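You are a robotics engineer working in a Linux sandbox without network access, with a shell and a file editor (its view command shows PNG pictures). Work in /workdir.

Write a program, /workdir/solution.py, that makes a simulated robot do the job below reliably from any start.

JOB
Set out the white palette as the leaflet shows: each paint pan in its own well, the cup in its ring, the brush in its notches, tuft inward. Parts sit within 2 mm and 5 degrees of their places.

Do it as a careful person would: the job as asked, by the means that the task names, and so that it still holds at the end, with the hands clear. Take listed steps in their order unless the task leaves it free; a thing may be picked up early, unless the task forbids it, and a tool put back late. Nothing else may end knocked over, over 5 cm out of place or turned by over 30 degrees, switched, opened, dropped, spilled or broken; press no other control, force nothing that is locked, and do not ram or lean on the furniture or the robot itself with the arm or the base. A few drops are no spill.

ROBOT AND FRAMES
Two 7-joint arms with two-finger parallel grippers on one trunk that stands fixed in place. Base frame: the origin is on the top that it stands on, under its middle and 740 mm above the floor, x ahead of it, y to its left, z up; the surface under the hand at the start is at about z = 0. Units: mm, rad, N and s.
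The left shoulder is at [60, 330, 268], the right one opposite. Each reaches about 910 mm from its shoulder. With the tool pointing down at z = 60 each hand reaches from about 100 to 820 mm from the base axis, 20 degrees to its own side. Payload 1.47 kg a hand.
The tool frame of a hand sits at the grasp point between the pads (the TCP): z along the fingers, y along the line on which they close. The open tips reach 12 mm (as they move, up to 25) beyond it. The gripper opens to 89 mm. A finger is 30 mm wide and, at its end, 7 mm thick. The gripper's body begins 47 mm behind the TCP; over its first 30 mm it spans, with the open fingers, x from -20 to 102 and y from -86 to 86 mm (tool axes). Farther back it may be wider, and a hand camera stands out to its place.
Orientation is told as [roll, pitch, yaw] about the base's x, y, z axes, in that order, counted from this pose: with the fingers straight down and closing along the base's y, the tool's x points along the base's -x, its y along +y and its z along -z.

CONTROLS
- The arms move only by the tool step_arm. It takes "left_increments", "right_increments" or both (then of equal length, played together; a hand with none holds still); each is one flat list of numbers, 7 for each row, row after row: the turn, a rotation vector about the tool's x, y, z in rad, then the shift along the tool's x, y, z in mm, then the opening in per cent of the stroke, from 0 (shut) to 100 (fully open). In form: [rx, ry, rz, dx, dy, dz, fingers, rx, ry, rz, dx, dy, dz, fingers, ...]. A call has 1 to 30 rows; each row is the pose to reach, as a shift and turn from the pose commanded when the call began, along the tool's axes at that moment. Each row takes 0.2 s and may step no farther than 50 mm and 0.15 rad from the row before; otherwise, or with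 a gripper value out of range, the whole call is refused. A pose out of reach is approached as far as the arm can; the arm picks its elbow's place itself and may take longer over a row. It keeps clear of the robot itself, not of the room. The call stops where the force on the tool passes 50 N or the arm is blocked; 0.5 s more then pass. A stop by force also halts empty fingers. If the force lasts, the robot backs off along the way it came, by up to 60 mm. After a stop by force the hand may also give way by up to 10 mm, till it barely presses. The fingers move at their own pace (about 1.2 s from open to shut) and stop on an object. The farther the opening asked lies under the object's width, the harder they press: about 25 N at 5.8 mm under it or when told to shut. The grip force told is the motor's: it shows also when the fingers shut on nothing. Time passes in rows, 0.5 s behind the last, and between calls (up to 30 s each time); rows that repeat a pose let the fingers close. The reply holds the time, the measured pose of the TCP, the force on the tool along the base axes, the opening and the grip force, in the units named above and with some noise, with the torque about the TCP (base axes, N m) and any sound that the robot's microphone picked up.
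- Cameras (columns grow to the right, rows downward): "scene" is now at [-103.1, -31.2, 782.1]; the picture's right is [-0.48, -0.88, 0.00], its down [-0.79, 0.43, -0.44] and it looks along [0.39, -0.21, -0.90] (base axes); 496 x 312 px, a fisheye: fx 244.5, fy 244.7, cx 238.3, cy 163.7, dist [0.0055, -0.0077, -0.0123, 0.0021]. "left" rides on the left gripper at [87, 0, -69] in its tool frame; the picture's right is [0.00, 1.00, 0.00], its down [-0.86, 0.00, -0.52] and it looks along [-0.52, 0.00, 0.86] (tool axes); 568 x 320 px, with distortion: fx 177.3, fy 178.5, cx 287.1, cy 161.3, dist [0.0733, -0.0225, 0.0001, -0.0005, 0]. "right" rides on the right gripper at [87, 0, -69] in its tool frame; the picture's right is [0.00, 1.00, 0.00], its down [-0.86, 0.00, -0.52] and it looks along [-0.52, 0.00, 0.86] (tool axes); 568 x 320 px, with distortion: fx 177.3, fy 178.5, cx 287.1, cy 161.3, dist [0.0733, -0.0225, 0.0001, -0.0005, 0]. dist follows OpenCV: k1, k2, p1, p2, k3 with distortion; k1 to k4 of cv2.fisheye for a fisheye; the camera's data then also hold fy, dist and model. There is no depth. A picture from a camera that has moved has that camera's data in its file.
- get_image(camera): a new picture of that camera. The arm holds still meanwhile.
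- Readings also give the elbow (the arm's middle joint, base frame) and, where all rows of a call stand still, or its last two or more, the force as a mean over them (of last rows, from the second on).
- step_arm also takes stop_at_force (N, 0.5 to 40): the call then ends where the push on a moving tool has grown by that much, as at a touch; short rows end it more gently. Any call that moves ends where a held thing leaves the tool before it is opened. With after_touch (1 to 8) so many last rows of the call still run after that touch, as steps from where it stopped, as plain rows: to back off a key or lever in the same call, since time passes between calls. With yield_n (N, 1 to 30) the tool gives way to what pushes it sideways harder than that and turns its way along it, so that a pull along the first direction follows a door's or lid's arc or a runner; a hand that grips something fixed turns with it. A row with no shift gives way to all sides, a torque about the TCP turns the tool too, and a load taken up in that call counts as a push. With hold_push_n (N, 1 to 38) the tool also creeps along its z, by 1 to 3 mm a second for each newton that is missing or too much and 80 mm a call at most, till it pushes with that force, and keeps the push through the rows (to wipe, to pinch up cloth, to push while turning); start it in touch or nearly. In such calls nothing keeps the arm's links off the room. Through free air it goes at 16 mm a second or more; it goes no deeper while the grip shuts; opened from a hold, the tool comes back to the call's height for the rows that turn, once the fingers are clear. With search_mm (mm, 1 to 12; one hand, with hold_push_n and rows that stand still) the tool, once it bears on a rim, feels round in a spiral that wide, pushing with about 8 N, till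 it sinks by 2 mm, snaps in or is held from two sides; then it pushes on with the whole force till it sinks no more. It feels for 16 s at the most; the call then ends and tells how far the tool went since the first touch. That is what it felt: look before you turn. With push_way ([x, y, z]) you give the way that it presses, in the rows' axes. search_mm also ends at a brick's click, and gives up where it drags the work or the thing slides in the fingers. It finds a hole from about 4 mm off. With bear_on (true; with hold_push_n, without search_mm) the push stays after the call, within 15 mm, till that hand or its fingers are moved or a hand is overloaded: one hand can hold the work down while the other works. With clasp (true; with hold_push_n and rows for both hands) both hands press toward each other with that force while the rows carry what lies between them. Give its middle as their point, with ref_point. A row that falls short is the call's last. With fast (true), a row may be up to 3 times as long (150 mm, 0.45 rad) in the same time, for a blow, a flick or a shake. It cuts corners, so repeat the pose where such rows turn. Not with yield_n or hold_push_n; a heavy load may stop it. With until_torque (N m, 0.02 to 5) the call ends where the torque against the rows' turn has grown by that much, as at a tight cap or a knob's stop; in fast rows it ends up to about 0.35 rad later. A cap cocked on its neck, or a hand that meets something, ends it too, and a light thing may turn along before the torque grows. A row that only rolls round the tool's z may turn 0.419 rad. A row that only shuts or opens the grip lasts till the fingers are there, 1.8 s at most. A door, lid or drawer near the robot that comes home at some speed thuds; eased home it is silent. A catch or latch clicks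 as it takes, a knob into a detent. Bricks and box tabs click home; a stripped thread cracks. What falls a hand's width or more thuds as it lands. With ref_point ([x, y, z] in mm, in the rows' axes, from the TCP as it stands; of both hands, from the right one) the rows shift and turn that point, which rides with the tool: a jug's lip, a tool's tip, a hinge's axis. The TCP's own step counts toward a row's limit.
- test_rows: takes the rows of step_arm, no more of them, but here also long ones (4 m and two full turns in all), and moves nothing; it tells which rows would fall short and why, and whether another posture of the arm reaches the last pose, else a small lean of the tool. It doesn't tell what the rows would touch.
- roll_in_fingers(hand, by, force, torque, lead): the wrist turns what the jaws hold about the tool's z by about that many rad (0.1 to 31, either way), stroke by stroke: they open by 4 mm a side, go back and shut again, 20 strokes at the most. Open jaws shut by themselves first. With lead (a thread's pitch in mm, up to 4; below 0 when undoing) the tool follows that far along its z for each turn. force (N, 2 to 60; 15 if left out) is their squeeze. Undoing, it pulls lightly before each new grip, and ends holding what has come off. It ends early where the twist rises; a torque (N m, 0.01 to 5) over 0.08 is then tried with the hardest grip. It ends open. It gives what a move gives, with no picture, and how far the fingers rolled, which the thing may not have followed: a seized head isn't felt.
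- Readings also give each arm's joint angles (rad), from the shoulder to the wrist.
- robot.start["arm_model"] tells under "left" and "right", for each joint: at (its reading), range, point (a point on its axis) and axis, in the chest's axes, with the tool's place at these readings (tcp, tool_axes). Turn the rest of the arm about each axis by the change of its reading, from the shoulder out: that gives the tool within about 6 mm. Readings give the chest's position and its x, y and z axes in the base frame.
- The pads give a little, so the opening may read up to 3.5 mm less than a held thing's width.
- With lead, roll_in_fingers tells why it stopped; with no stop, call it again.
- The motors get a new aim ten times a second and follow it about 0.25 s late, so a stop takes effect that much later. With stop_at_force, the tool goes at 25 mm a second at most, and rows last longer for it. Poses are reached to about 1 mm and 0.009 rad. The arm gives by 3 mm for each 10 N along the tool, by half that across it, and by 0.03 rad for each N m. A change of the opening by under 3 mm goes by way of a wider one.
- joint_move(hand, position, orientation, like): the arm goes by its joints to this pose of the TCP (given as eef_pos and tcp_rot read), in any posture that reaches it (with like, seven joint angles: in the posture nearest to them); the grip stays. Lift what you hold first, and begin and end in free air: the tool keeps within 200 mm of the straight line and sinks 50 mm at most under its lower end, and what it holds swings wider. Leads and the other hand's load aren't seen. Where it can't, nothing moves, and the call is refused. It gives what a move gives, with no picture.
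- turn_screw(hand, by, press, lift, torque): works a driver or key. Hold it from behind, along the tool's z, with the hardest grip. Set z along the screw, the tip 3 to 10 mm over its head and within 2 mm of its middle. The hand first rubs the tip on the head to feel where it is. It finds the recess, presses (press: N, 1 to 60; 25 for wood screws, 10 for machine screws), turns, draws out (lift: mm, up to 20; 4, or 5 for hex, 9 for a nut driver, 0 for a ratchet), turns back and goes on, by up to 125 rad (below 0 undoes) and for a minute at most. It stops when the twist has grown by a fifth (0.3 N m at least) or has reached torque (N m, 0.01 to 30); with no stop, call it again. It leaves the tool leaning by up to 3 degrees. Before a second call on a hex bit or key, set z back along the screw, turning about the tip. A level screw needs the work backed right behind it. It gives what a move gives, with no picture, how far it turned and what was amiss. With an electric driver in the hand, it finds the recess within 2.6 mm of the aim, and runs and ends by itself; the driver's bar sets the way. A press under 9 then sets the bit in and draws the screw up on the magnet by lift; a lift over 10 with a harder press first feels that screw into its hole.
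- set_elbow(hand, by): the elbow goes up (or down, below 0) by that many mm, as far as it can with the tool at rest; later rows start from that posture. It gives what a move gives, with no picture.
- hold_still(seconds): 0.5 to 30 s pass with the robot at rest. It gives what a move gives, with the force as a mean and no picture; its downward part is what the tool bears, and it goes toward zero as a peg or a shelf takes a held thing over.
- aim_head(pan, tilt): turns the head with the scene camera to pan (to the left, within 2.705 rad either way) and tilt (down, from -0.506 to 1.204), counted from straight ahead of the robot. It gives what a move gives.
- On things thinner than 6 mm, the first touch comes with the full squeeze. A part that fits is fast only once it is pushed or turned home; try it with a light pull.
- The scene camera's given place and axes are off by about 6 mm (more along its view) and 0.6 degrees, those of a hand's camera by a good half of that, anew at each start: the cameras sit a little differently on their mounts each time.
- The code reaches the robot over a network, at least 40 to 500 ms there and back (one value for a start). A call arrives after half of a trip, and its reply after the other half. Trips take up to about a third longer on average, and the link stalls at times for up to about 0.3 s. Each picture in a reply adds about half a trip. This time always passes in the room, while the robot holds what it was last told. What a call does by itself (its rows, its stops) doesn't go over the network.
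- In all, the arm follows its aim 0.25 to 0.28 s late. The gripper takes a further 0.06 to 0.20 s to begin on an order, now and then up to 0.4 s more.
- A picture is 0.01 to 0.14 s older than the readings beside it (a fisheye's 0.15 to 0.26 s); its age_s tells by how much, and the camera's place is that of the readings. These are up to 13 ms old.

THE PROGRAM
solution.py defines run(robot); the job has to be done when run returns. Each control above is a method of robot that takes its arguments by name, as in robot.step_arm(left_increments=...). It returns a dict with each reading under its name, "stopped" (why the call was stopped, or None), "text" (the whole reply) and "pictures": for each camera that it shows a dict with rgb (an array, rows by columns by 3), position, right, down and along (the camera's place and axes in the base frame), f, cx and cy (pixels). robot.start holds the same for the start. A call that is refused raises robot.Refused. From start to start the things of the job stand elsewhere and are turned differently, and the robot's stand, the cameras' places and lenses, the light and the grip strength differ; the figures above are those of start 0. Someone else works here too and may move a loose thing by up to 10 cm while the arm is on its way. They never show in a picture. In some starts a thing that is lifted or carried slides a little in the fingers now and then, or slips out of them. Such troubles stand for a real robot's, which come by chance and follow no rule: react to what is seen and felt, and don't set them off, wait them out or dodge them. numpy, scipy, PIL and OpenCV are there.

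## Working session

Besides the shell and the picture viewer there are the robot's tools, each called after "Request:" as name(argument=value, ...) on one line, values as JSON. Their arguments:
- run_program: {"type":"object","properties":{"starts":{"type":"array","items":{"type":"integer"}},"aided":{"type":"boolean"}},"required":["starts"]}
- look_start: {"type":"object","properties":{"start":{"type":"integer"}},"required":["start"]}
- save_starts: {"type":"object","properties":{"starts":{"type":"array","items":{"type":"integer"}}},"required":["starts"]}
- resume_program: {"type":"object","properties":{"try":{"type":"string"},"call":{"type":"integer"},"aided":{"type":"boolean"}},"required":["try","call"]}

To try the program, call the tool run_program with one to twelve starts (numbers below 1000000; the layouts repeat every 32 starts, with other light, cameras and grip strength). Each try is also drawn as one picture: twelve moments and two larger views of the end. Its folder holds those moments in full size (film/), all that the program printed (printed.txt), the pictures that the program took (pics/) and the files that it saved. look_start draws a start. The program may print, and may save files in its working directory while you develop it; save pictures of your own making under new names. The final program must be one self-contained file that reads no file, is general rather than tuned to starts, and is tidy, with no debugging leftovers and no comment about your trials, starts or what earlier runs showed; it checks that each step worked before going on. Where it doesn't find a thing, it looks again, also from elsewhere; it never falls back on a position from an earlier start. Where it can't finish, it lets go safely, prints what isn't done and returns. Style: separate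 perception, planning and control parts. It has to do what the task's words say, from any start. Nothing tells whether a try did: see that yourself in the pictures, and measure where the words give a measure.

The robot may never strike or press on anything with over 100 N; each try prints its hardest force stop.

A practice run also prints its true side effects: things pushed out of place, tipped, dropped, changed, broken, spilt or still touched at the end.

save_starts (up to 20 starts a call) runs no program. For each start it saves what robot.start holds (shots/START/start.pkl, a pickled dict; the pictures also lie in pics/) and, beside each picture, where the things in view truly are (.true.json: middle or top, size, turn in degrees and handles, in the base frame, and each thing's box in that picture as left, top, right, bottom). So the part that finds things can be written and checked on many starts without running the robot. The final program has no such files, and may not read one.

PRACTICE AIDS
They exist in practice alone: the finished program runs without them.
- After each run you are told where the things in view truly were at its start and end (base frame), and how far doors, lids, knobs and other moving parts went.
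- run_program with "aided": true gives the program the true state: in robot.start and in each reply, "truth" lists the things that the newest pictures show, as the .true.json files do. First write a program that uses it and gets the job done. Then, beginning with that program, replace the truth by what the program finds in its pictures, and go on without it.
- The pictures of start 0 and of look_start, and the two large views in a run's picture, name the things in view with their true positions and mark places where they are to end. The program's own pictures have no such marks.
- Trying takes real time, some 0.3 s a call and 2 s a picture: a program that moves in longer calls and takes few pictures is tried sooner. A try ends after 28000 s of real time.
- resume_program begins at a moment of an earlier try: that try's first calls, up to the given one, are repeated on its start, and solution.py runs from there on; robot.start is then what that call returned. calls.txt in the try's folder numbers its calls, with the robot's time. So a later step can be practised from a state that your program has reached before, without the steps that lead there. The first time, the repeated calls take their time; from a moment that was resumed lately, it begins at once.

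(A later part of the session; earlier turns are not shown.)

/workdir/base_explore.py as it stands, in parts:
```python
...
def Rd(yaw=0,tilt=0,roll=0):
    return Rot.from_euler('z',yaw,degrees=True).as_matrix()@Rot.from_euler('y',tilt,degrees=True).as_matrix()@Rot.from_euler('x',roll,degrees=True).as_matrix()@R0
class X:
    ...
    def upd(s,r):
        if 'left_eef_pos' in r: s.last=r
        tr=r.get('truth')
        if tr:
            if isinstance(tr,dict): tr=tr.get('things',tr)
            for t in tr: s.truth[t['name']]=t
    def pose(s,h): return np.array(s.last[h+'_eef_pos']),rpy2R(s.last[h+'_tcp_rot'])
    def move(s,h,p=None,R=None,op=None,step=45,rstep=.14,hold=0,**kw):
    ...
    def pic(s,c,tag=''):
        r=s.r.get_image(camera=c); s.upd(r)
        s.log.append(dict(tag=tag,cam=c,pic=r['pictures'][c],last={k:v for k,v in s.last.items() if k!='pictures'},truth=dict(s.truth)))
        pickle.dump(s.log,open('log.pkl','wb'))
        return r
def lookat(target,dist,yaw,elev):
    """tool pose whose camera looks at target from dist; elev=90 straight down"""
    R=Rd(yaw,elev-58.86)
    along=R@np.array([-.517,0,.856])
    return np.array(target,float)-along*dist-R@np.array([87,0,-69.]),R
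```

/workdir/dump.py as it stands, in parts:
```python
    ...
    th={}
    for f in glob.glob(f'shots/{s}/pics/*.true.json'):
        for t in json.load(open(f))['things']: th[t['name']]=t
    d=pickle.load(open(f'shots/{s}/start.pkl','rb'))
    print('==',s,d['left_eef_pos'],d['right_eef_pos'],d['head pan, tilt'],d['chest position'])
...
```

Request:
run_program(starts=[0], aided=true)

```text
start 0: the program ran to its end; ended at 44 s after 41 calls; force stops 0; side effects: none; picture: runs/003_start0/film.png
truly, at the start (base frame, mm): watercolour palette middle [271.0, -3.0, 15.0], turned -91.0 degrees; yellow paint pan middle [401.0, 50.0, 6.0], turned -28.0 degrees; orange paint pan middle [350.0, 256.0, 6.0], turned -49.0 degrees; red paint pan middle [127.0, -70.0, 6.0], turned 164.0 degrees; pink paint pan middle [275.0, 256.0, 6.0], turned 58.0 degrees; purple paint pan middle [86.0, -130.0, 6.0], turned 52.0 degrees; blue paint pan middle [333.0, -418.0, 6.0], turned -3.0 degrees; green paint pan middle [147.0, -149.0, 6.0], turned -63.0 degrees; beige paint pan middle [397.0, 125.0, 6.0], turned 175.0 degrees; brown paint pan middle [152.0, 232.0, 6.0], turned 166.0 degrees; grey paint pan middle [472.0, 295.0, 6.0], turned -125.0 degrees; black paint pan middle [320.0, -243.0, 6.0], turned -81.0 degrees; small water cup middle [383.0, 198.0, 17.0], turned -172.0 degrees; watercolour brush middle [394.0, -268.0, 15.0], turned 13.0 degrees; palette leaflet middle [577.0, 7.0, 133.0], turned -91.0 degrees; easel mast middle [360.0, -480.0, 6.0], turned 0.0 degrees
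truly, at the end (base frame, mm): watercolour palette middle [271.0, -3.0, 15.0], turned -91.0 degrees; yellow paint pan middle [401.0, 50.0, 6.0], turned -28.0 degrees; orange paint pan middle [350.0, 256.0, 6.0], turned -49.0 degrees; red paint pan middle [127.0, -70.0, 6.0], turned 164.0 degrees; pink paint pan middle [275.0, 256.0, 6.0], turned 58.0 degrees; purple paint pan middle [86.0, -130.0, 6.0], turned 52.0 degrees; blue paint pan middle [333.0, -418.0, 6.0], turned -3.0 degrees; teal paint pan middle [246.0, -388.0, 6.0], turned 153.0 degrees; green paint pan middle [147.0, -149.0, 6.0], turned -63.0 degrees; beige paint pan middle [397.0, 125.0, 6.0], turned 175.0 degrees; brown paint pan middle [152.0, 232.0, 6.0], turned 166.0 degrees; grey paint pan middle [472.0, 295.0, 6.0], turned -125.0 degrees; black paint pan middle [320.0, -243.0, 6.0], turned -81.0 degrees; small water cup middle [392.0, 196.0, 17.0], turned -180.0 degrees; watercolour brush middle [394.0, -268.0, 15.0], turned 13.0 degrees; brush rest middle [397.0, -282.0, 9.0], turned -77.0 degrees
[468.4 107.  150. ] err [1.7 0.3 2.1] [ 0.002 -0.001  0.003] F [0.4, 0.0, 0.3] w 88.6 0.1 q [0.026, -0.068, 0.511, 2.443, -0.288, 0.492, -2.363] t 13.3 None []
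left -> [309.8  -3.  156. ] err [ 0.5 -1.7  0. ] [ 0.    -0.002  0.   ] F [-0.4, 0.6, 0.1] w 88.6 0.0 q [0.131, 0.269, 0.653, 2.0, 0.222, 1.321, -2.442] t 16.1 None []
left -> [309.8  -3.   56. ] err [ 0.8 -1.9 -0.9] [ 0. -0.  0.] F [-0.1, -0.9, -0.2] w 88.6 0.0 q [0.182, 0.471, 0.606, 2.073, 0.129, 1.07, -2.438] t 17.9 None []
left -> [240. -80.  60.] err [-1.  -2.1 -0.3] [0.    0.002 0.   ] F [0.1, 1.1, 0.1] w 88.6 0.1 q [0.565, 0.258, 0.588, 2.313, -0.243, 0.627, -1.805] t 20.1 None []
left -> [330. -80.  60.] err [ 0.3 -2.3 -0.1] [-0.002  0.006 -0.002] F [-0.6, 0.1, 0.2] w 88.6 0.0 q [0.478, 0.38, 0.522, 2.138, -0.284, 0.693, -1.951] t 21.8 None []
left -> [240.   0.  60.] err [ 2.3 -1.  -1.3] [-0.004 -0.002 -0.   ] F [-0.7, 0.1, 0.0] w 88.6 0.0 q [0.408, 0.03, 0.656, 2.581, -0.033, 0.536, -2.049] t 23.6 None []
left -> [330.   0.  60.] err [ 2.8 -0.4  0.7] [-0.002  0.005  0.   ] F [-0.2, 0.0, 0.0] w 88.6 0.0 q [0.323, 0.187, 0.548, 2.389, -0.164, 0.6, -2.143] t 25.2 None []
left -> [240.  80.  60.] err [ 0.8 -0.7  0.7] [-0.002  0.     0.   ] F [0.3, 0.7, -0.1] w 88.6 0.0 q [0.393, -0.229, 0.602, 2.808, 0.258, 0.536, -2.381] t 27.3 None []
left -> [330.  80.  60.] err [ 2.6 -0.7 -0.2] [-0.     0.003  0.002] F [-0.1, 0.4, -0.2] w 88.6 0.1 q [0.227, 0.0, 0.515, 2.602, 0.007, 0.541, -2.403] t 29.1 None []
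left -> [383. 198.  70.] err [0.6 1.1 0. ] [-0.004  0.001  0.   ] F [0.7, 0.0, -0.2] w 88.6 0.1 q [0.079, -0.101, 0.311, 2.672, 0.066, 0.567, -2.808] t 31.0 None []
left -> [350. 256.  40.] err [1.4 1.7 3.5] [-0.018 -0.005 -0.005] F [-3.5, -1.7, 7.8] w 89.5 1.2 q [0.047, -0.164, 0.211, 2.857, 0.117, 0.438, -2.997] t 32.6 None []
left -> [350. 256. 200.] err [-1.5  0.   1.1] [-0.002 -0.002  0.002] F [-0.5, 0.0, 1.1] w 88.8 0.1 q [0.089, -0.588, 0.148, 2.644, 0.094, 1.08, -2.972] t 34.7 None []
right -> [ 394. -268.  200.] err [ 0.7  0.  -1.7] [-0.002 -0.     0.002] F [-0.5, 0.1, -0.1] w 89.0 0.1 q [-0.803, -0.66, 0.876, 2.499, 0.538, 1.161, 2.864] t 36.9 None []
right -> [ 394. -268.   60.] err [-0.3  0.7 -1. ] [ 0.003  0.003 -0.004] F [-1.3, 0.1, -0.9] w 89.0 0.1 q [-1.012, -0.25, 1.264, 2.691, 0.456, 0.576, 2.77] t 39.1 None []
right -> [ 394. -268.   60.] err [ 1.  -0.1 -1. ] [ 0.    -0.002  0.003] F [-0.7, 0.2, 0.3] w 89.0 0.1 q [-0.726, -0.143, 0.946, 2.704, 0.23, 0.532, 1.356] t 43.0 None []
```

```bash
cd /workdir; ls runs/003_start0 runs/003_start0/pics; head -c 7000 runs/003_start0/printed.txt | cut -c1-900; cat runs/003_start0/calls.txt | head -20
cat > mont.py <<'E'
import cv2,sys,numpy as np
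# mont.py out scale cols files...
out,sc,cols=sys.argv[1],float(sys.argv[2]),int(sys.argv[3])
ims=[]
for f in sys.argv[4:]:
    im=cv2.resize(cv2.imread(f),None,fx=sc,fy=sc,interpolation=cv2.INTER_CUBIC)
    cv2.putText(im,'/'.join(f.split('/')[-3:]),(4,14),0,.5,(0,255,255),1)
    ims.append(im)
H=max(i.shape[0] for i in ims);W=max(i.shape[1] for i in ims)
ims=[np.pad(i,((0,H-i.shape[0]),(0,W-i.shape[1]),(0,0))) for i in ims]
while len(ims)%cols: ims.append(np.zeros_like(ims[0]))
cv2.imwrite(out,np.vstack([np.hstack(ims[i:i+cols]) for i in range(0,len(ims),cols)]))
E
```

```text
runs/003_start0:
calls.txt
film
film.png
log.pkl
pics
printed.txt
solution.py

runs/003_start0/pics:
000_left.json
000_left.png
000_right.json
000_right.png
000_scene.json
000_scene.png
002_left.json
002_left.png
004_left.json
004_left.png
007_left.json
007_left.png
009_left.json
009_left.png
011_left.json
011_left.png
014_left.json
014_left.png
016_left.json
016_left.png
018_left.json
018_left.png
021_left.json
021_left.png
023_left.json
023_left.png
026_left.json
026_left.png
028_left.json
028_left.png
030_left.json
030_left.png
033_left.json
033_left.png
035_left.json
035_left.png
037_left.json
037_left.png
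040_left.json
040_left.png
043_right.json
043_right.png
046_right.json
046_right.png
048_right.json
048_right.png
/workdir/runs/003_start0 True ['Refused', '__class__', '__delattr__', '__dict__', '__dir__', '__doc__', '__eq__', '__firstlineno__', '__format__', '__ge__', '__getattr__', '__getattribute__', '__getstate__', '__gt__', '__hash__', '__init__', '__init_subclass__', '__le__', '__lt__', '__module__', '__ne__', '__new__', '__reduce__', '__reduce_ex__', '__repr__', '__setattr__', '__sizeof__', '__static_attributes__', '__str__', '__subclasshook__', '__weakref__', '_answer', '_n', 'start']
[{'name': 'watercolour palette', 'centre': [271.0, -3.0, 15.0], 'size': [270.0, 150.0, 30.0], 'yaw': -91.0, 'tilt': 0, 'foot_top_z': [0.0, 30.0]}, {'name': 'yellow paint pan', 'centre': [401.0, 50.0, 6.0], 'size': [19.0, 30.0, 11.0], 'yaw': -28.0, 'tilt': 0, 'foot_top_z': [0.0, 11.0]}, {'name': 'orange paint pan', 'centre': [350.0, 256.0, 6.0], 'size': [19.0, 30.0, 11.0], 'yaw': -49.0, 'tilt': 0, 'foot_top_z': [0.0, 11.0]}, {'name': 'red paint pan', 'centre': [127.0, -70.0, 6.0], 'size': [19.0, 30.0, 11.0], 'yaw': 164.0, 'tilt': 0, 'foot_top_z': [0.0, 11.0]}, {'name': 'pink paint pan', 'centre': [275.0, 256.0, 6.0], 'size': [19.0, 30.0, 11.0], 'yaw': 58.0, 'tilt': 0, 'foot_top_z': [0.0, 11.0]}, {'name': 'purple paint pan', 'centre': [86.0, -130.0, 6.0], 'size': [19.0, 30.0, 11.0], 'yaw': 52.0, 'tilt': 0, 'foot_top_z': [0.0, 11.0]}, {'name': 'blue paint pan', 'centre': [333.0, -418.0, 6.0
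left -> [380.  72. 300.] err [ 0.6 -1.  -0.2] [ 0.    -0.002  0.   ] F [0.4, -0.5, -0.5] w 88.6 0.1 q [0.103, -0.264, 0.511, 2.072, 0.133, 1.304, -2.576] t 1.6 None []
dict_keys(['stopped', 'text', 'taken', 'truth', 'pictures']) taken
left -> [508.7 107.  260. ] err [ 0.9 -0.6  0.7] [0.002 0.004 0.001] F [-0.1, -0.5, -0.7] w 88.6 0.0 q [0.019, -0.122, 0.48, 2.162, -0.138, 0.808, -2.555] t 3.7 None []
left -> [508.7   7.  260. ] err [-0.3  2.4  0.3] [0.004 0.001 0.003] F [-0.3, -0.1, 0.6] w 88.6 0.0 q [0.117, 0.089, 0.593, 1.941, -0.337, 0.902, -2.257] t 5.5 None []
left -> [508.7 -93.  260. ] err [-0.5 -0.7  0.6] [0.004 0.001 0.001] F [0.9, -0.4, -0.1] w 88.6 0.1 q [0.326, 0.374, 0.614, 1.604, -0.538, 1.072, -2.03] t 7.5 None []
left -> [468.4 -93.  150. ] err [-0.2 -0.3  1.5] [ 0.002 -0.001  0.001] F [-1.1, -0.5, 0.4] w 88.6 0.0 q [0.361, 0.4, 0.574, 1.878, -0.665, 0.815, -1.826] t 9.4 None []
left -> [468.4   7.  150. ] err [ 1.1  0.2 -0.4] [ 0.    -0.001  0.   ] F [0.1, -0.1, 0.6] w 88.6 0.0 q [0.15, 0.154, 0.585, 2.199, -0.529, 0.625, -2.019] t 11.3 None []
left -> [468.4 107.  150. ] err [1.7 0.3 2.1] [ 0.002 -0.001  0.003] F [0.4, 0.0, 0.3] w 88.6 0.1 q [0.026, -0.068, 0.511, 2.443, -0.288, 0.492, -2.363] t 13.3 None []
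left -> [309.8  -3.  156. ] err [ 0.5 -1.7  0. ] [ 0.    -0.002  0.   ] F [-0.4, 0.6, 0.1] w 88.6 0.0 q [0.131, 0.269, 0.653, 2.0, 0.222, 1.321, -2.442] t 16.1 None []
left -> [309.8  -3.   56. ] err [ 0.8 -1.9 -0.9] [ 0. -0.  0.] F [-0.1, -0.9, -0.2] w 88.6 0.0 q [0.182, 0.471, 0.606, 2.073, 0.129, 1.07, -2.438] t 17.9 None []
left -> [240. -80.  60.] err [-1.  -2.1 -0.3] [0.    0.002 0.   ] F [0.1, 1.1, 0.1] w 88.6 0.1 q [0.565, 0.258, 0.588, 2.313, -0.243, 0.627, -1.805] t 20.1 None []
left -> [330. -80.  60.] err [ 0.3 -2.3 -0.1] [-0.002  0.006 -0.002] F [-0.6, 0.1, 0.2] w 88.6 0.0 q [0.478, 0.38, 0.522, 2.138, -0.284, 0.693, -1.951] t 21.8 None []
left -> [240.   0.  60.] err [ 2.3 -1.  -1.3] [-0.004 -0.002 -0.   ] F [-0.7, 0.1, 0.0] w 88.6 0.0 q [0.408, 0.03, 0.656, 2.581, -0.033, 0.536, -2.049] t 23.6 None []
left -> [330.   0.  60.] err [ 2.8 -0.4  0.7] [-0.002  0.005  0.   ] F [-0.2, 0.0, 0.0] w 88.6 0.0 q [0.323, 0.187, 0.548, 2.389, -0.164, 0.6, -2.143] t 25.2 None []
left -> [240.  80.  60.] err [ 0.8 -0.7  0.7] [-0.002  0.     0.   ] F [0.3, 0.7, -0.1] w 88.6 0.0 q [0.393, -0.229, 0.602, 2.808, 0.258, 0.536, -2.381] t 27.3 None []
left -> [330.  80.  60.] err [ 2.6 -0.7 -0.2] [-0.     0.003  0.002] F [-0.1, 0.4, -0.2] w 88.6 0.1 q [0.227, 0.0, 0.515, 2.602, 0.007, 0.541, -2.403] t 29.1 None []
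left -> [383. 198.  70.] err [0.6 1.1 0. ] [-0.004  0.001  0.   ] F [0.7, 0.0, -0.2] w 88.6 0.1 q [0.079, -0.101, 0.311, 2.672, 0.066, 0.567, -2.808] t 31.0 None []
left -> [350. 256.  40.] err [1.4 1.7 3.5] [-0.018 -0.005 -0.005] F [-3.5, -1.7, 7.8] w 89.5 1.2 q [0.047, -0.164, 0.211, 2.857, 0.117, 0.438, -2.997] t 32.6 None []
left -> [350. 256. 200.] err [-1.5  0.   1.1] [-0.002 -0.002  0.002] F [-0.5, 0.0, 1.1] w 88.8 0.1 q [0.089, -0.588, 0.148, 2.644, 0.094, 1.08, -2.972] t 34.7 None []
right -> [ 394. -268.  200.] err [ 0.7  0.  -1.7] [-0.002 -0.     0.002] F [-0.5, 0.1, -0.1] w 89.0 0.1 q [-0.803, -0.66, 0.876, 2.499, 0.538, 1.161, 2.864] t 36.9 None []
right -> [ 394. -268.   60.] err [-0.3  0.7 -1. ] [ 0.003  0.003 -0.004] F [-1.3, 0.1, -0.9] w 89.0 0.1 q [-1.012, -0.25, 1.264, 2.691, 0.456, 0.576, 2.77] t 39.1 None []
right -> [ 394. -268.   60.] err [ 1.  -0.1 -1. ] [ 0.    -0.002  0.003] F [-0.7, 0.2, 0.3] w 89.0 0.1 q [-0.726, -0.143, 0.946, 2.704, 0.23, 0.532, 1.356] t 43.0 None []
1 1.6 s step_arm
2 1.9 s get_image
3 3.7 s step_arm
4 4.0 s get_image
5 5.5 s step_arm
6 5.8 s get_image
7 7.5 s step_arm
8 7.8 s get_image
9 9.4 s step_arm
10 9.7 s get_image
11 11.3 s step_arm
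12 11.5 s get_image
13 13.3 s step_arm
14 13.6 s get_image
15 16.1 s step_arm
16 16.3 s get_image
17 17.9 s step_arm
18 18.2 s get_image
19 20.1 s step_arm
20 20.4 s get_image
```

```bash
cd /workdir; P=runs/003_start0/pics; python3 mont.py v/a.png 1.75 2 $P/{004,007,009,011,014,016}_left.png; python3 mont.py v/b.png 1.75 2 $P/{018,021,023,026,033,035}_left.png;  python3 mont.py v/c.png 1.75 2 $P/{037,040}_left.png $P/{043,046,048}_right.png $P/030_left.png
```

```text
(no output)
```

View /workdir/v/a.png

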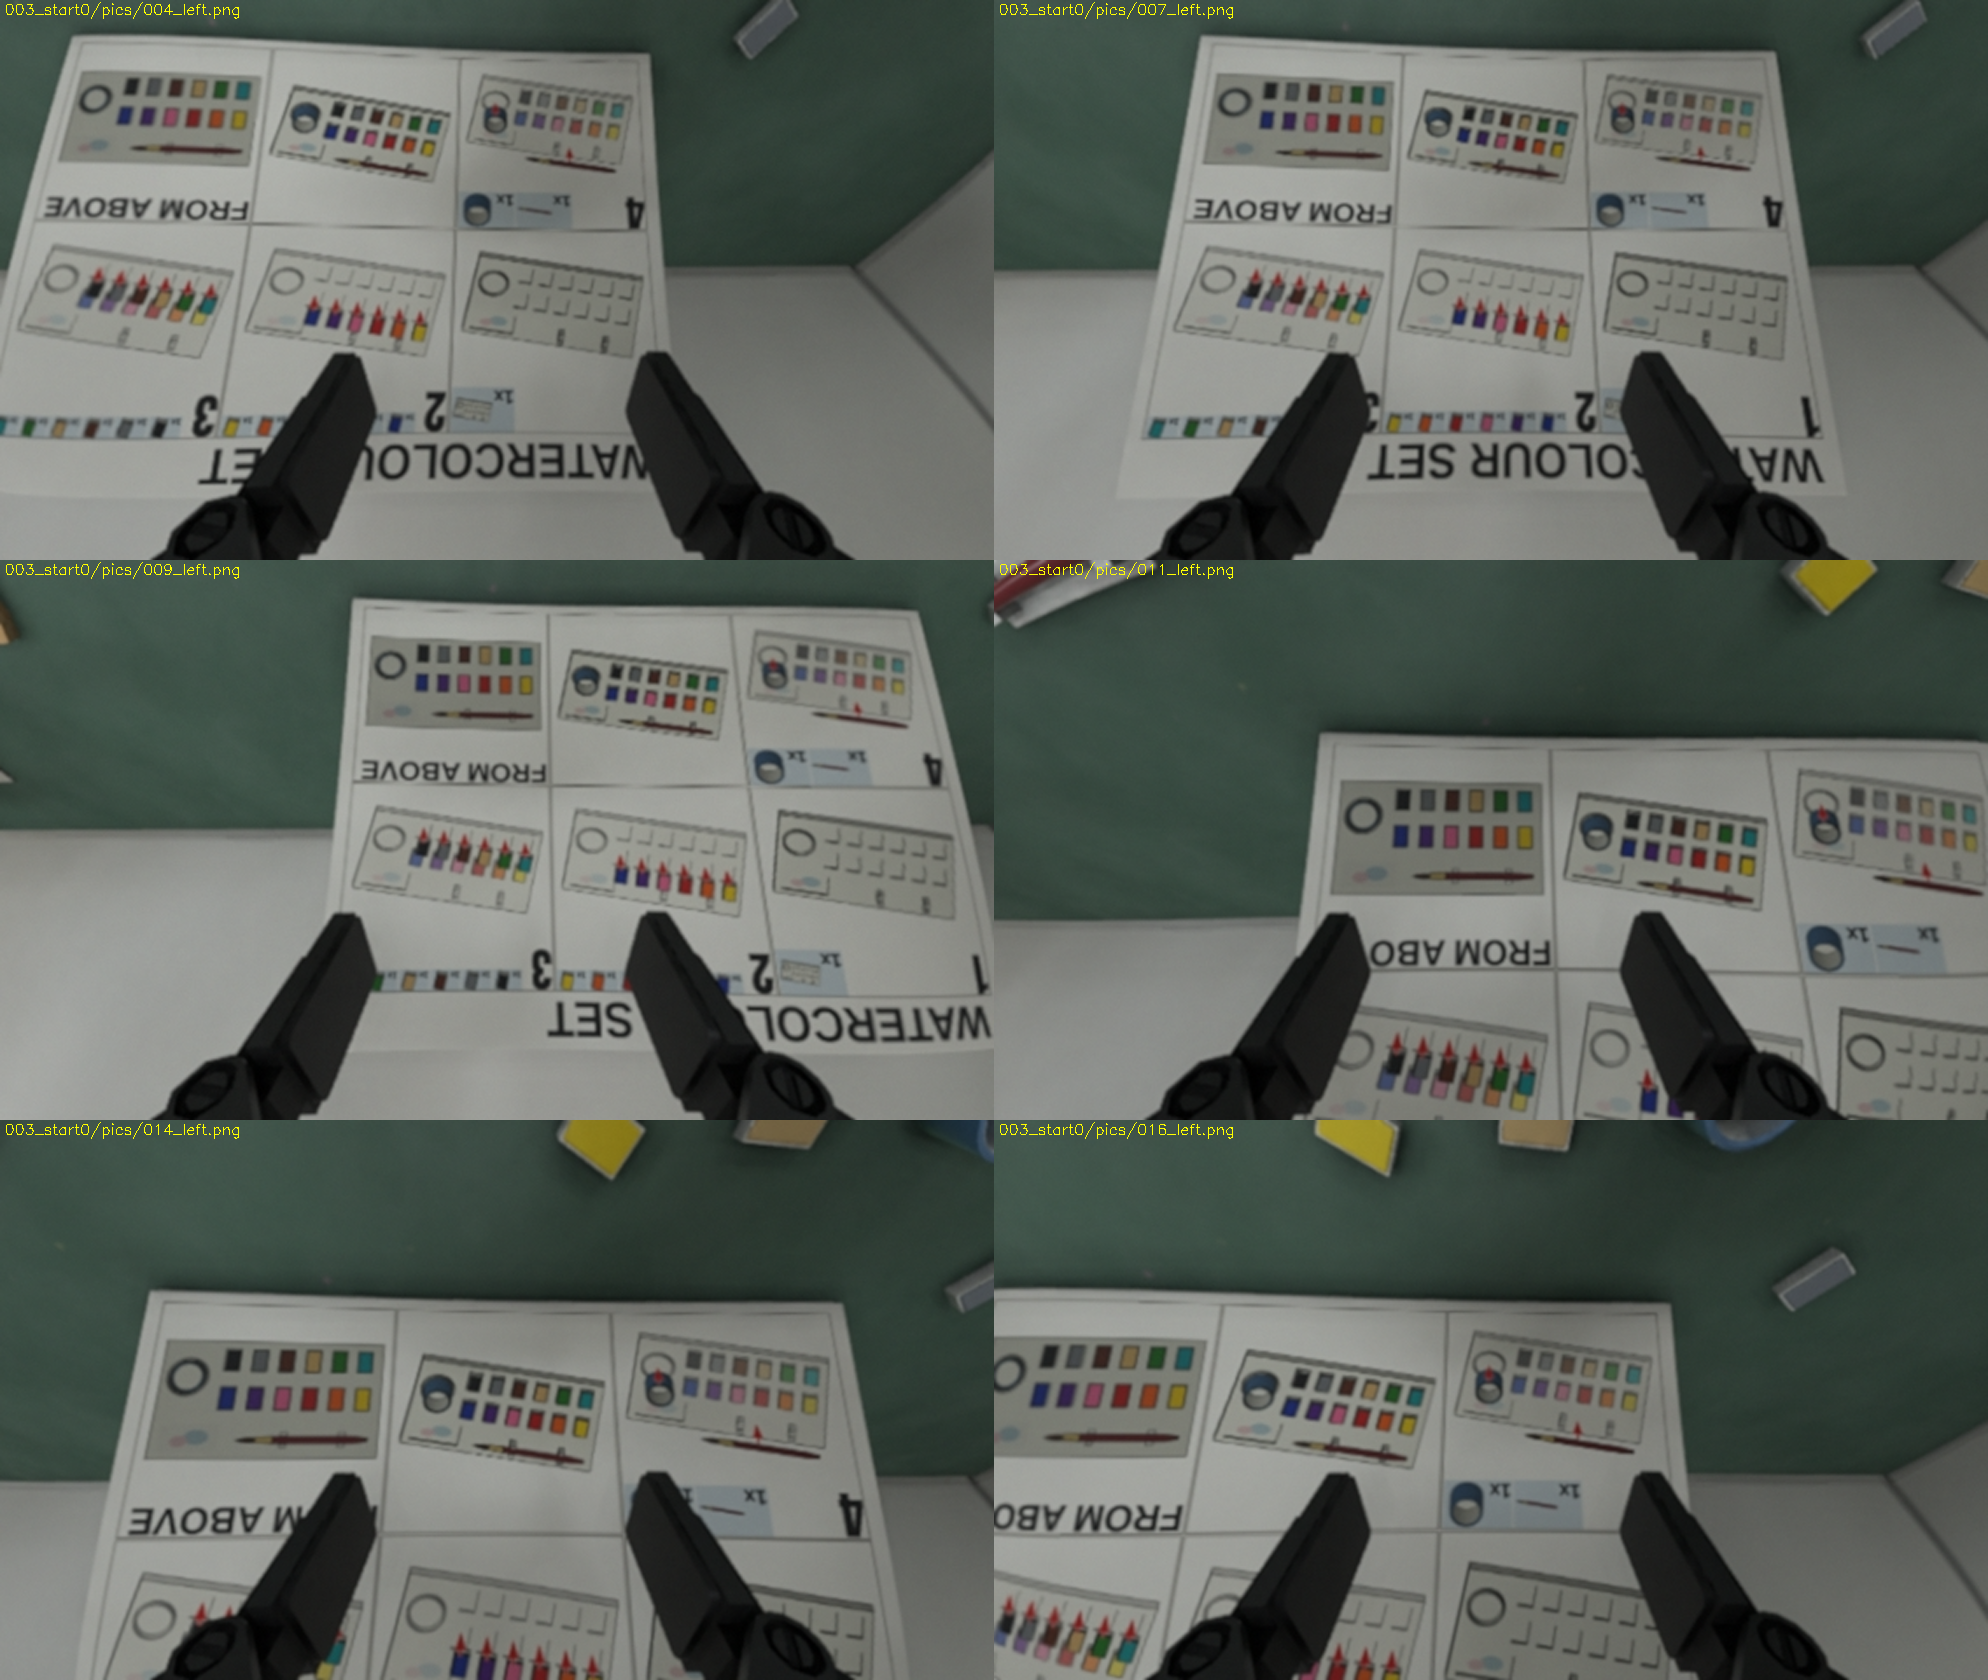

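View /workdir/v/b.png

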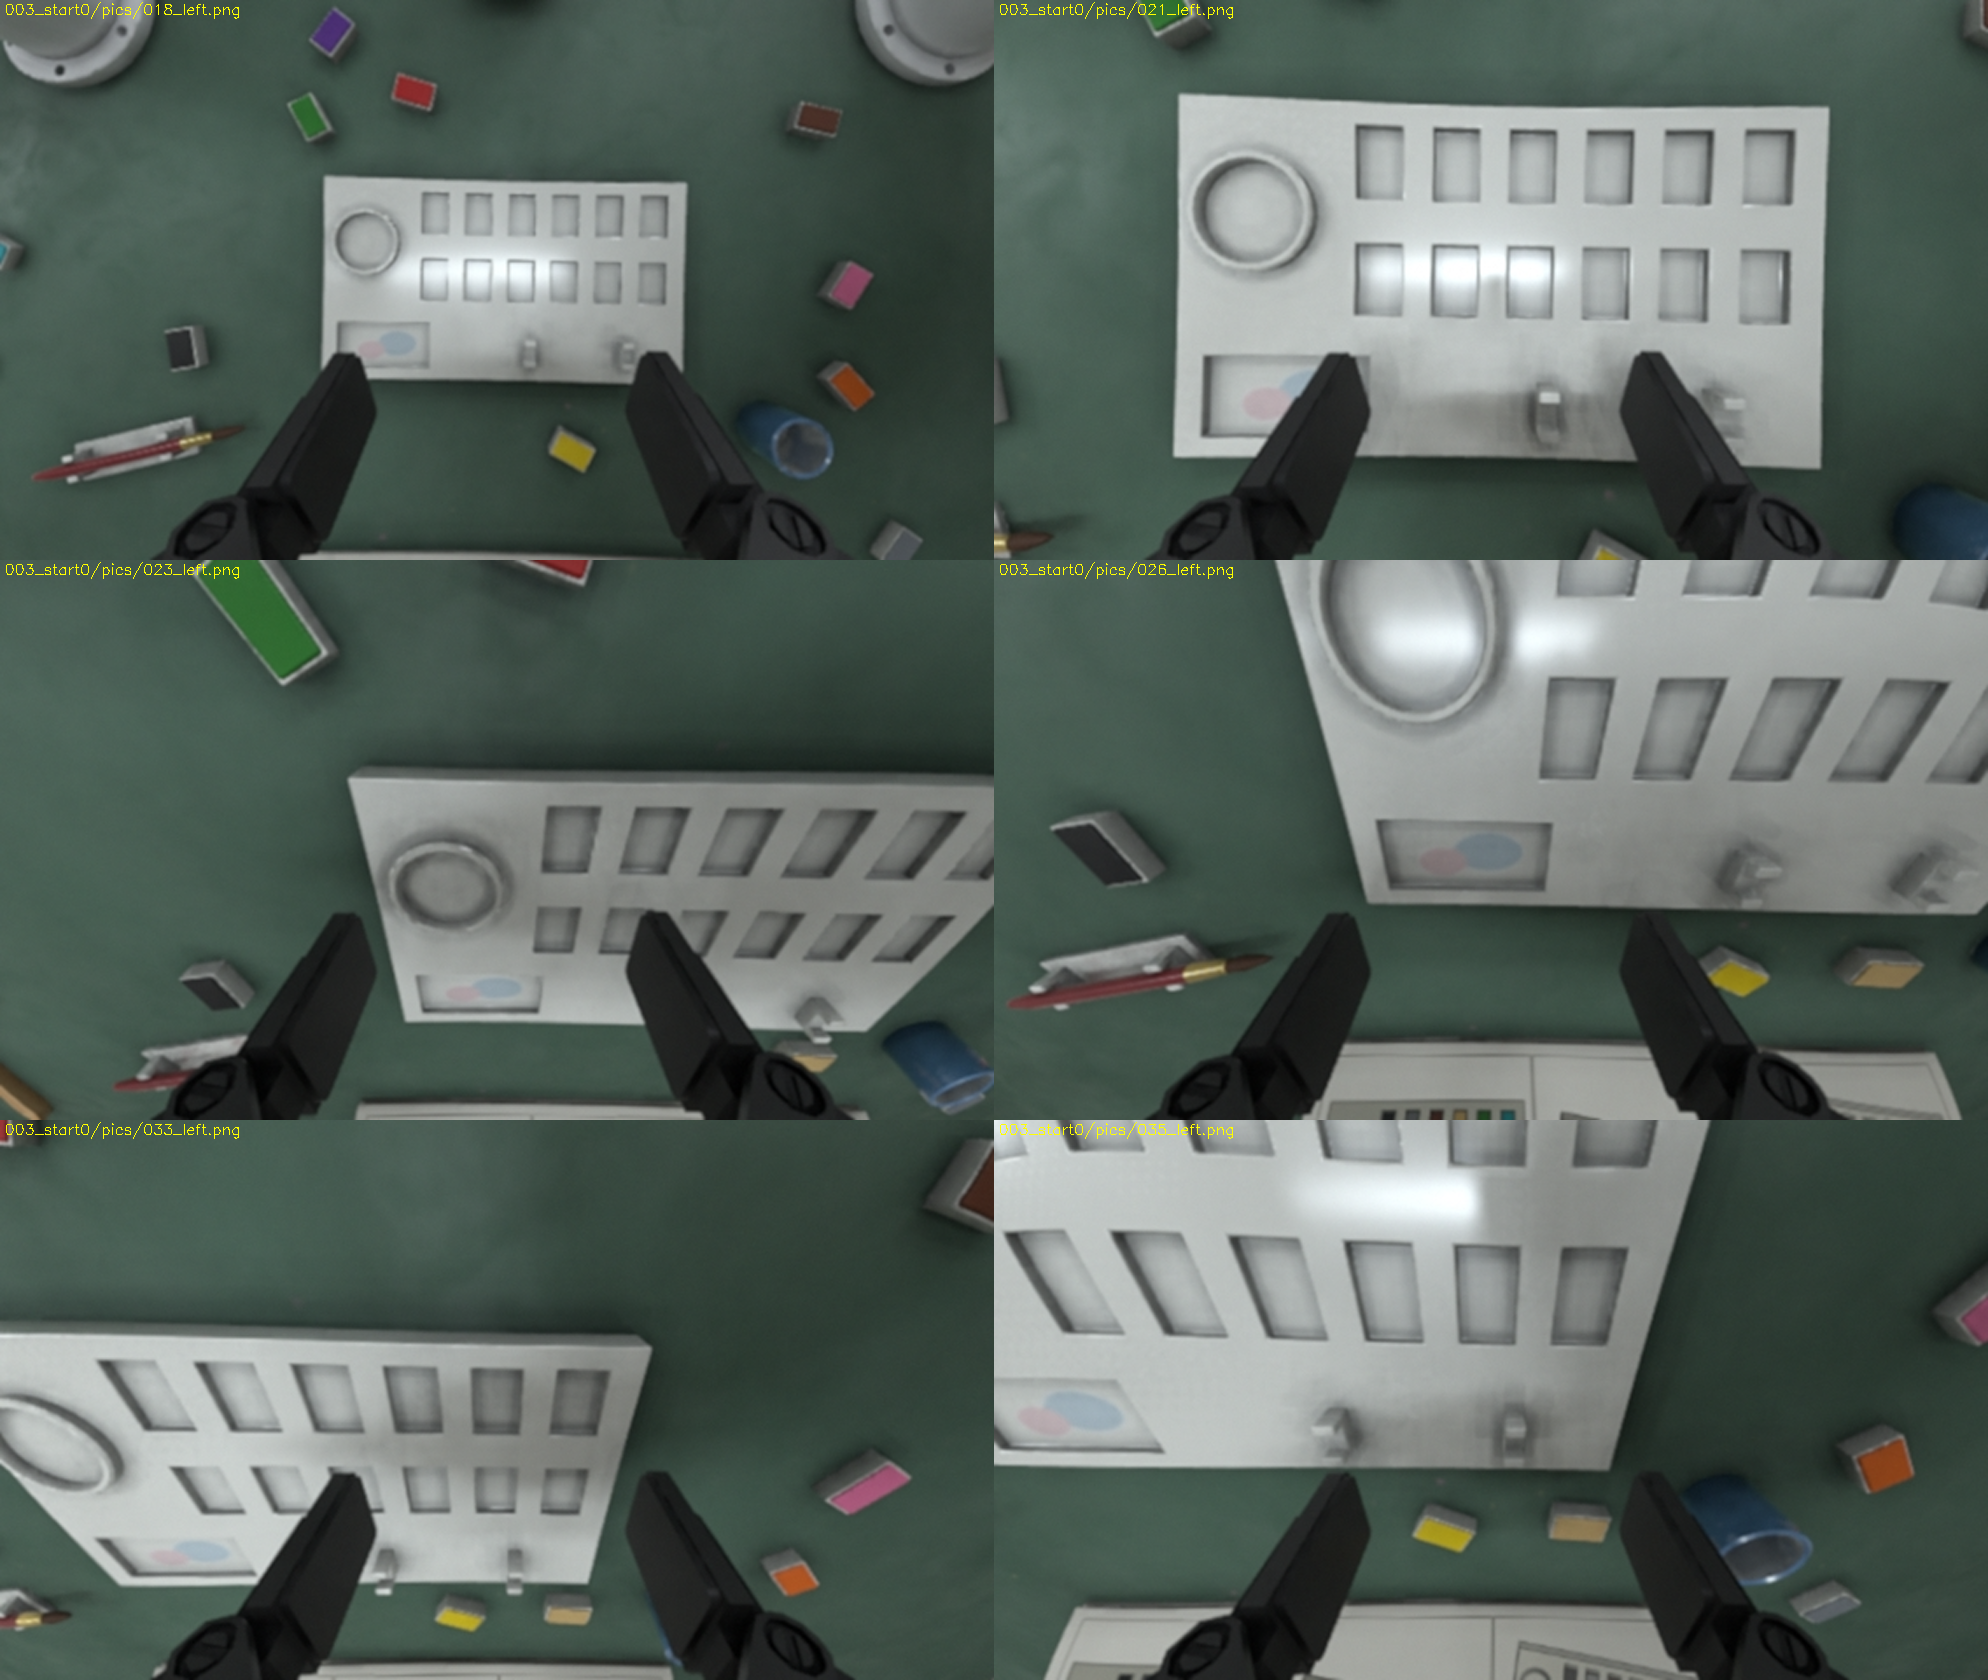

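View /workdir/v/c.png

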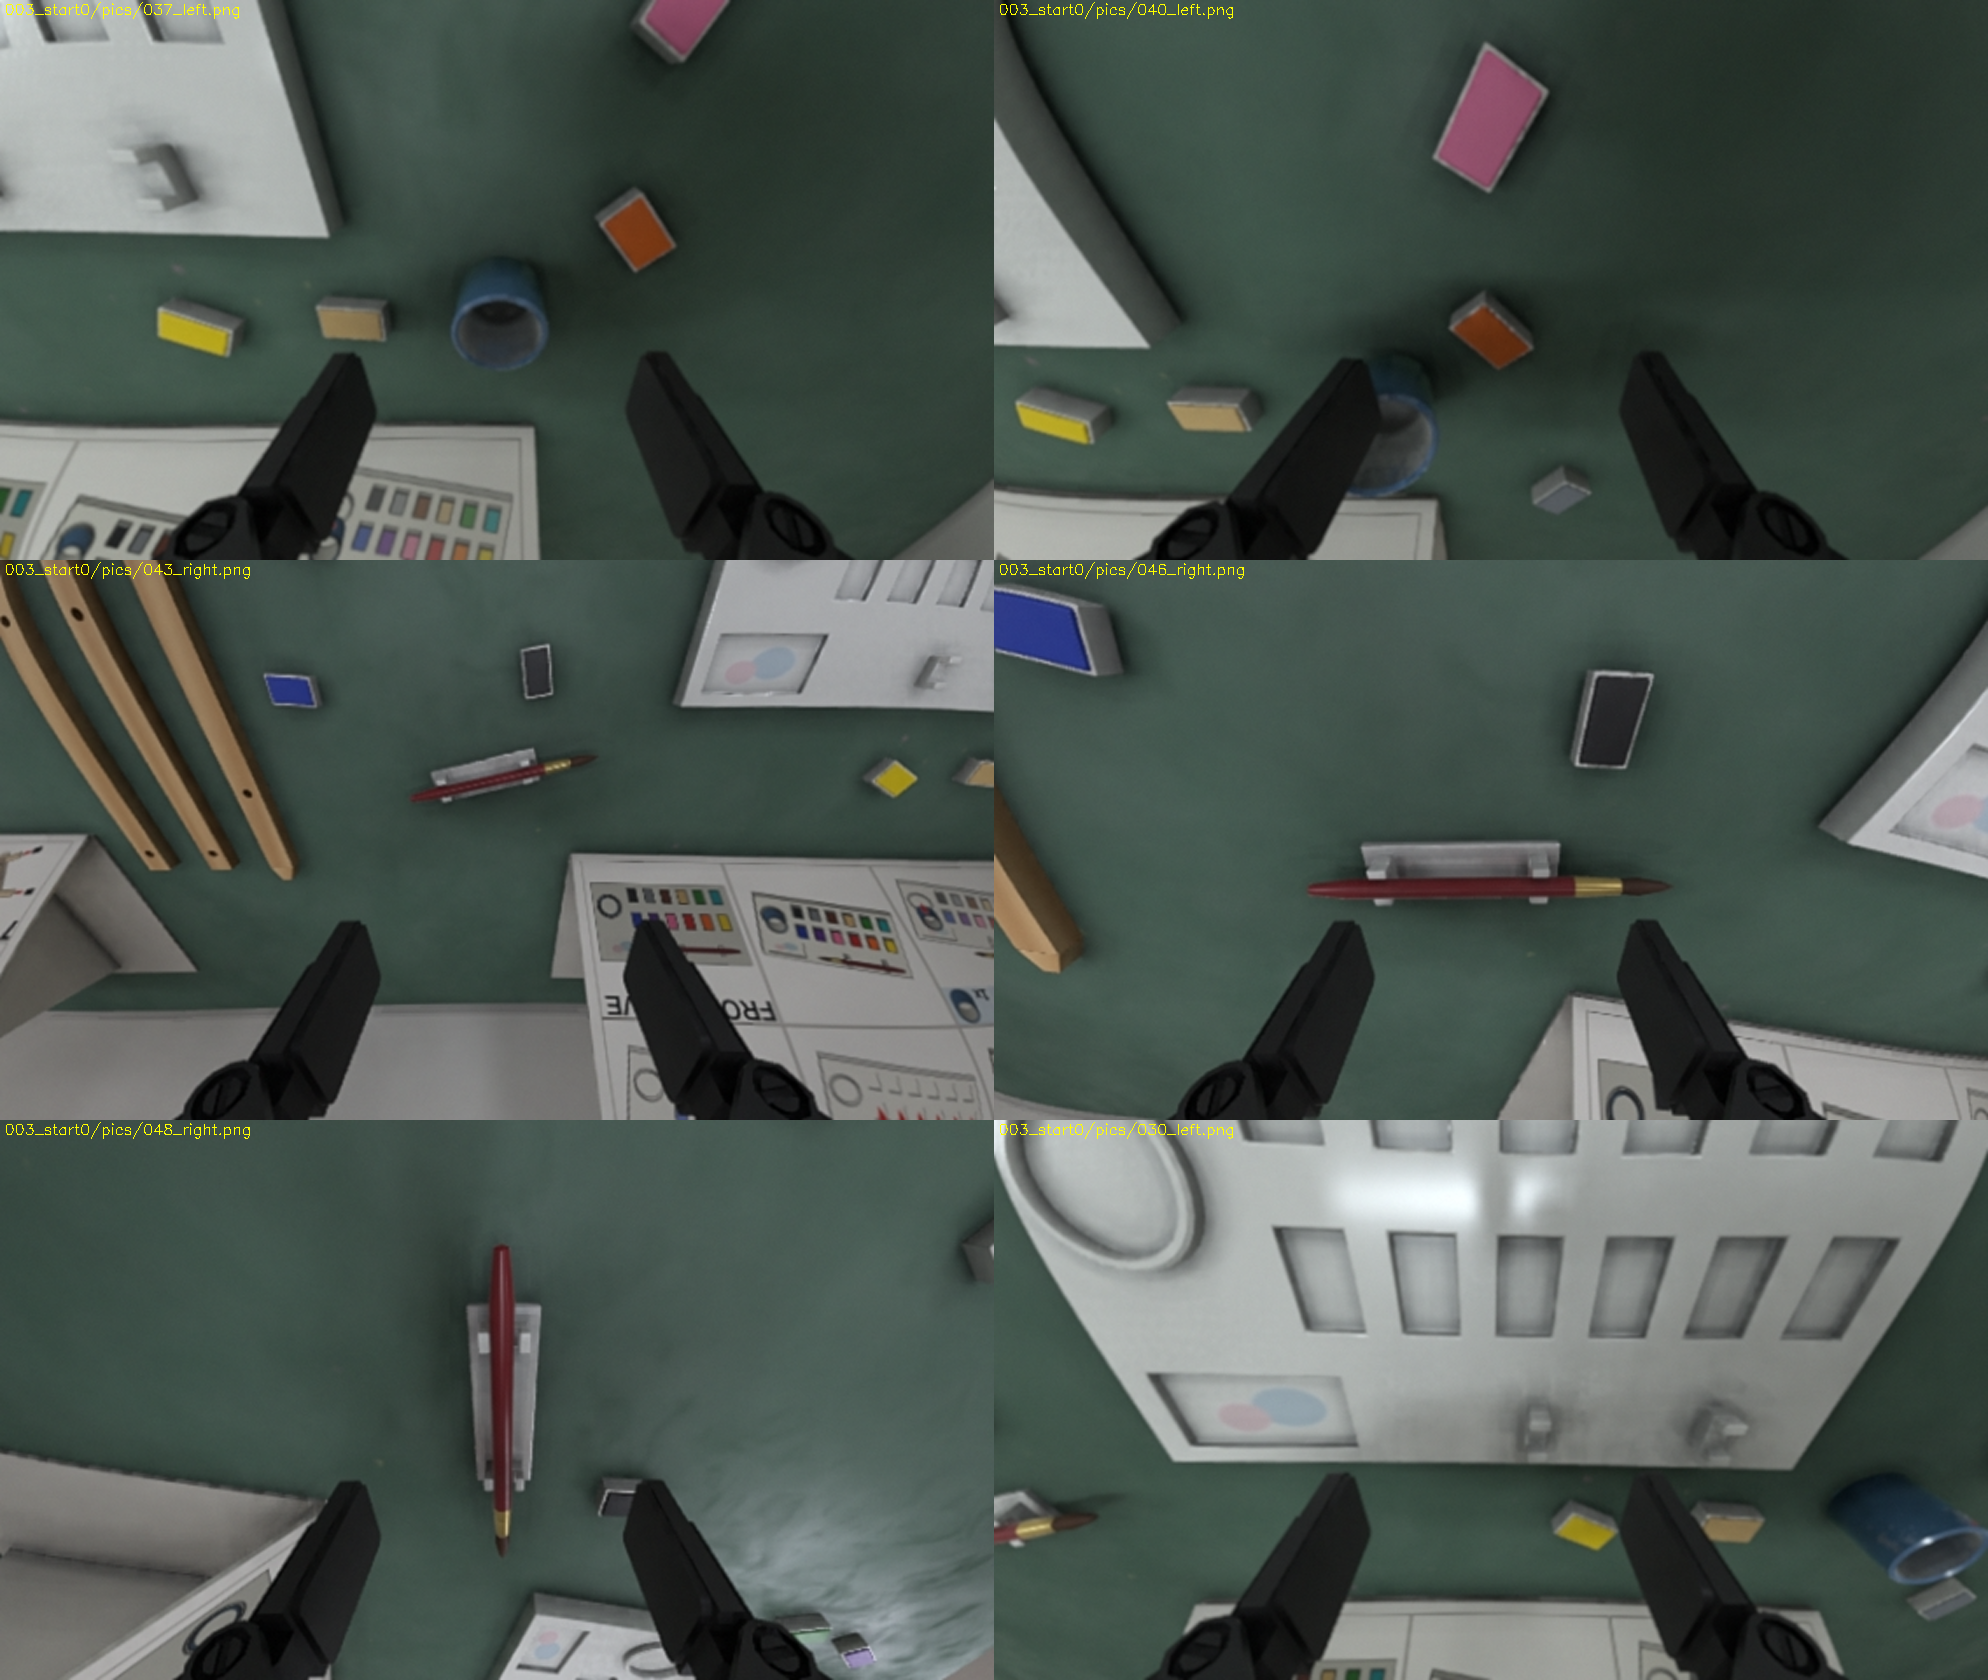

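```bash
cd /workdir; cat > cam.py <<'E'
import numpy as np, cv2
def project(pic,P):
    P=np.asarray(P,float); d=P-pic['position']
    x,y,z=d@pic['right'],d@pic['down'],d@pic['along']
    k=pic['dist']
    if pic['model']=='fisheye':
        r=np.hypot(x,y)+1e-9; t=np.arctan2(r,z); td=t*(1+k[0]*t**2+k[1]*t**4+k[2]*t**6+k[3]*t**8)
        u,v=x/r*td,y/r*td; ok=t<1.4
    else:
        zz=np.maximum(z,1e-3);a,b=x/zz,y/zz; r2=a*a+b*b; g=1+k[0]*r2+k[1]*r2**2+k[4]*r2**3
        u=a*g+2*k[2]*a*b+k[3]*(r2+2*a*a); v=b*g+k[2]*(r2+2*b*b)+2*k[3]*a*b; ok=(z>1)&(r2<3.6)
    return np.stack([np.where(ok,u*pic['f']+pic['cx'],-99),np.where(ok,v*pic['fy']+pic['cy'],-99)],-1)
def rect(pic,o,ex,ey,w,h,s):
    i,j=np.meshgrid(np.arange(int(w*s))/s,np.arange(int(h*s))/s)
    uv=project(pic,np.array(o)+i[...,None]*np.array(ex)+j[...,None]*np.array(ey)).astype(np.float32)
    return cv2.remap(pic['rgb'],uv[...,0],uv[...,1],cv2.INTER_CUBIC)
E
python3 - <<'E'
import pickle,json,glob,numpy as np,cv2
from cam import *
ims=[]
for s in range(16):
    d=pickle.load(open(f'shots/{s}/start.pkl','rb'));L=None
    for f in glob.glob(f'shots/{s}/pics/*.true.json'):
        for t in json.load(open(f))['things']:
            if t['name']=='palette leaflet':L=t
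    if not L: continue
    a=np.radians(L['yaw']);ex=np.array([np.cos(a),np.sin(a),0]);n=np.array([-np.sin(a),np.cos(a),0])
    top=np.array([*L['centre'][:2],265]);dn=-n*96-np.array([0,0,265]);dn/=np.linalg.norm(dn)
    im=rect(d['pictures']['left'],top-ex*210+dn*130,ex,dn,420,155,1.5)
    cv2.putText(im,str(s),(5,20),0,.7,(255,0,0),2);ims.append(im)
while len(ims)%3: ims.append(ims[0]*0)
cv2.imwrite('v/a.png',np.vstack([np.hstack(ims[i:i+3]) for i in range(0,len(ims),3)])[...,::-1])
for s in range(16):
    d=pickle.load(open(f'shots/{s}/start.pkl','rb'))
    print(s,[(p['rgb'].shape[:2],p['f'],p['cx'],p['cy'],list(map(float,p['dist'][:2]))) for c,p in d['pictures'].items() if c!='right'])
E
cat base_explore.py > solution.py; cat >> solution.py <<'E'
def run(robot):
    x=X(robot)
    x.move('left',[400,72,300])
    def test(h,poses):
        p0,Ra=x.cmd[h]; rows=[]
        for p,R in poses: rows+=list(Rot.from_matrix(Ra.T@R).as_rotvec())+list(Ra.T@(np.array(p)-p0))+[50]
        t=time.time();r=robot.test_rows(**{h+'_increments':[float(v) for v in rows]}); print(time.time()-t,r)
    test('left',[([300,100,100],Rd()),([300,100,25],Rd())])
    test('left',[([300,200,100],Rd(30)),([152,232,100],Rd(76)),([152,232,25],Rd(76))])
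    test('left',[([300,200,100],Rd(30)),([30,0,100],Rd(30))])
    test('left',[([300,200,100],Rd(-60)),([300,200,100],Rd(-120))])
    test('left',[([300,-400,300],Rd(0)),([300,-500,30],Rd(0))])
    # leaflet close-ups (FROM ABOVE panel)
    a=np.radians(-91);ex=np.array([np.cos(a),np.sin(a),0]);n=np.array([-np.sin(a),np.cos(a),0])
    top=np.array([577,7,265]);dn=-n*96-np.array([0,0,265]);dn/=np.linalg.norm(dn)
    for u,v,dist,el in[(135,215,150,50),(135,225,140,58),(150,225,140,58),(120,220,140,58),(135,240,125,65),(0,225,140,58),(-135,225,140,58)]:
        p,R=lookat(top+ex*u+dn*v,dist,0,el)
        x.move('left',p,R,op=100,hold=3); x.pic('left','leaf')
    x.move('left',[400,0,150],Rd())
    x.move('left',[400,-80,60],Rd(),hold=3)
    for op in(100,70,50,40,34,22,10,0):
        x.move('left',[400,-80,40],op=op,hold=8); x.pic('left','op%d'%op)
        r=x.move('left',[400,-80,5],stop_at_force=3,step=3)
        r=robot.hold_still(seconds=.5); print('HOLD',op,r['left_eef_pos'],r['left_ft_force'],r['left_gripper_width'])
        x.upd(r); x.cmd['left']=x.pose('left')
        x.move('left',[400,-80,40],Rd())
E
```

```text
0 [((312, 496), 244.5, 238.3, 163.7, [0.0055, -0.0077]), ((320, 568), 177.3, 287.1, 161.3, [0.0733, -0.0225])]
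1 [((312, 496), 244.5, 238.3, 163.7, [0.0055, -0.0077]), ((320, 568), 177.3, 287.1, 161.3, [0.0733, -0.0225])]
2 [((312, 496), 244.5, 238.3, 163.7, [0.0055, -0.0077]), ((320, 568), 177.3, 287.1, 161.3, [0.0733, -0.0225])]
3 [((312, 496), 244.5, 238.3, 163.7, [0.0055, -0.0077]), ((320, 568), 177.3, 287.1, 161.3, [0.0733, -0.0225])]
4 [((312, 496), 244.5, 238.3, 163.7, [0.0055, -0.0077]), ((320, 568), 177.3, 287.1, 161.3, [0.0733, -0.0225])]
5 [((312, 496), 244.5, 238.3, 163.7, [0.0055, -0.0077]), ((320, 568), 177.3, 287.1, 161.3, [0.0733, -0.0225])]
6 [((312, 496), 244.5, 238.3, 163.7, [0.0055, -0.0077]), ((320, 568), 177.3, 287.1, 161.3, [0.0733, -0.0225])]
7 [((312, 496), 244.5, 238.3, 163.7, [0.0055, -0.0077]), ((320, 568), 177.3, 287.1, 161.3, [0.0733, -0.0225])]
8 [((312, 496), 244.5, 238.3, 163.7, [0.0055, -0.0077]), ((320, 568), 177.3, 287.1, 161.3, [0.0733, -0.0225])]
9 [((312, 496), 244.5, 238.3, 163.7, [0.0055, -0.0077]), ((320, 568), 177.3, 287.1, 161.3, [0.0733, -0.0225])]
10 [((312, 496), 244.5, 238.3, 163.7, [0.0055, -0.0077]), ((320, 568), 177.3, 287.1, 161.3, [0.0733, -0.0225])]
11 [((312, 496), 244.5, 238.3, 163.7, [0.0055, -0.0077]), ((320, 568), 177.3, 287.1, 161.3, [0.0733, -0.0225])]
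12 [((312, 496), 244.5, 238.3, 163.7, [0.0055, -0.0077]), ((320, 568), 177.3, 287.1, 161.3, [0.0733, -0.0225])]
13 [((312, 496), 244.5, 238.3, 163.7, [0.0055, -0.0077]), ((320, 568), 177.3, 287.1, 161.3, [0.0733, -0.0225])]
14 [((312, 496), 244.5, 238.3, 163.7, [0.0055, -0.0077]), ((320, 568), 177.3, 287.1, 161.3, [0.0733, -0.0225])]
15 [((312, 496), 244.5, 238.3, 163.7, [0.0055, -0.0077]), ((320, 568), 177.3, 287.1, 161.3, [0.0733, -0.0225])]
```

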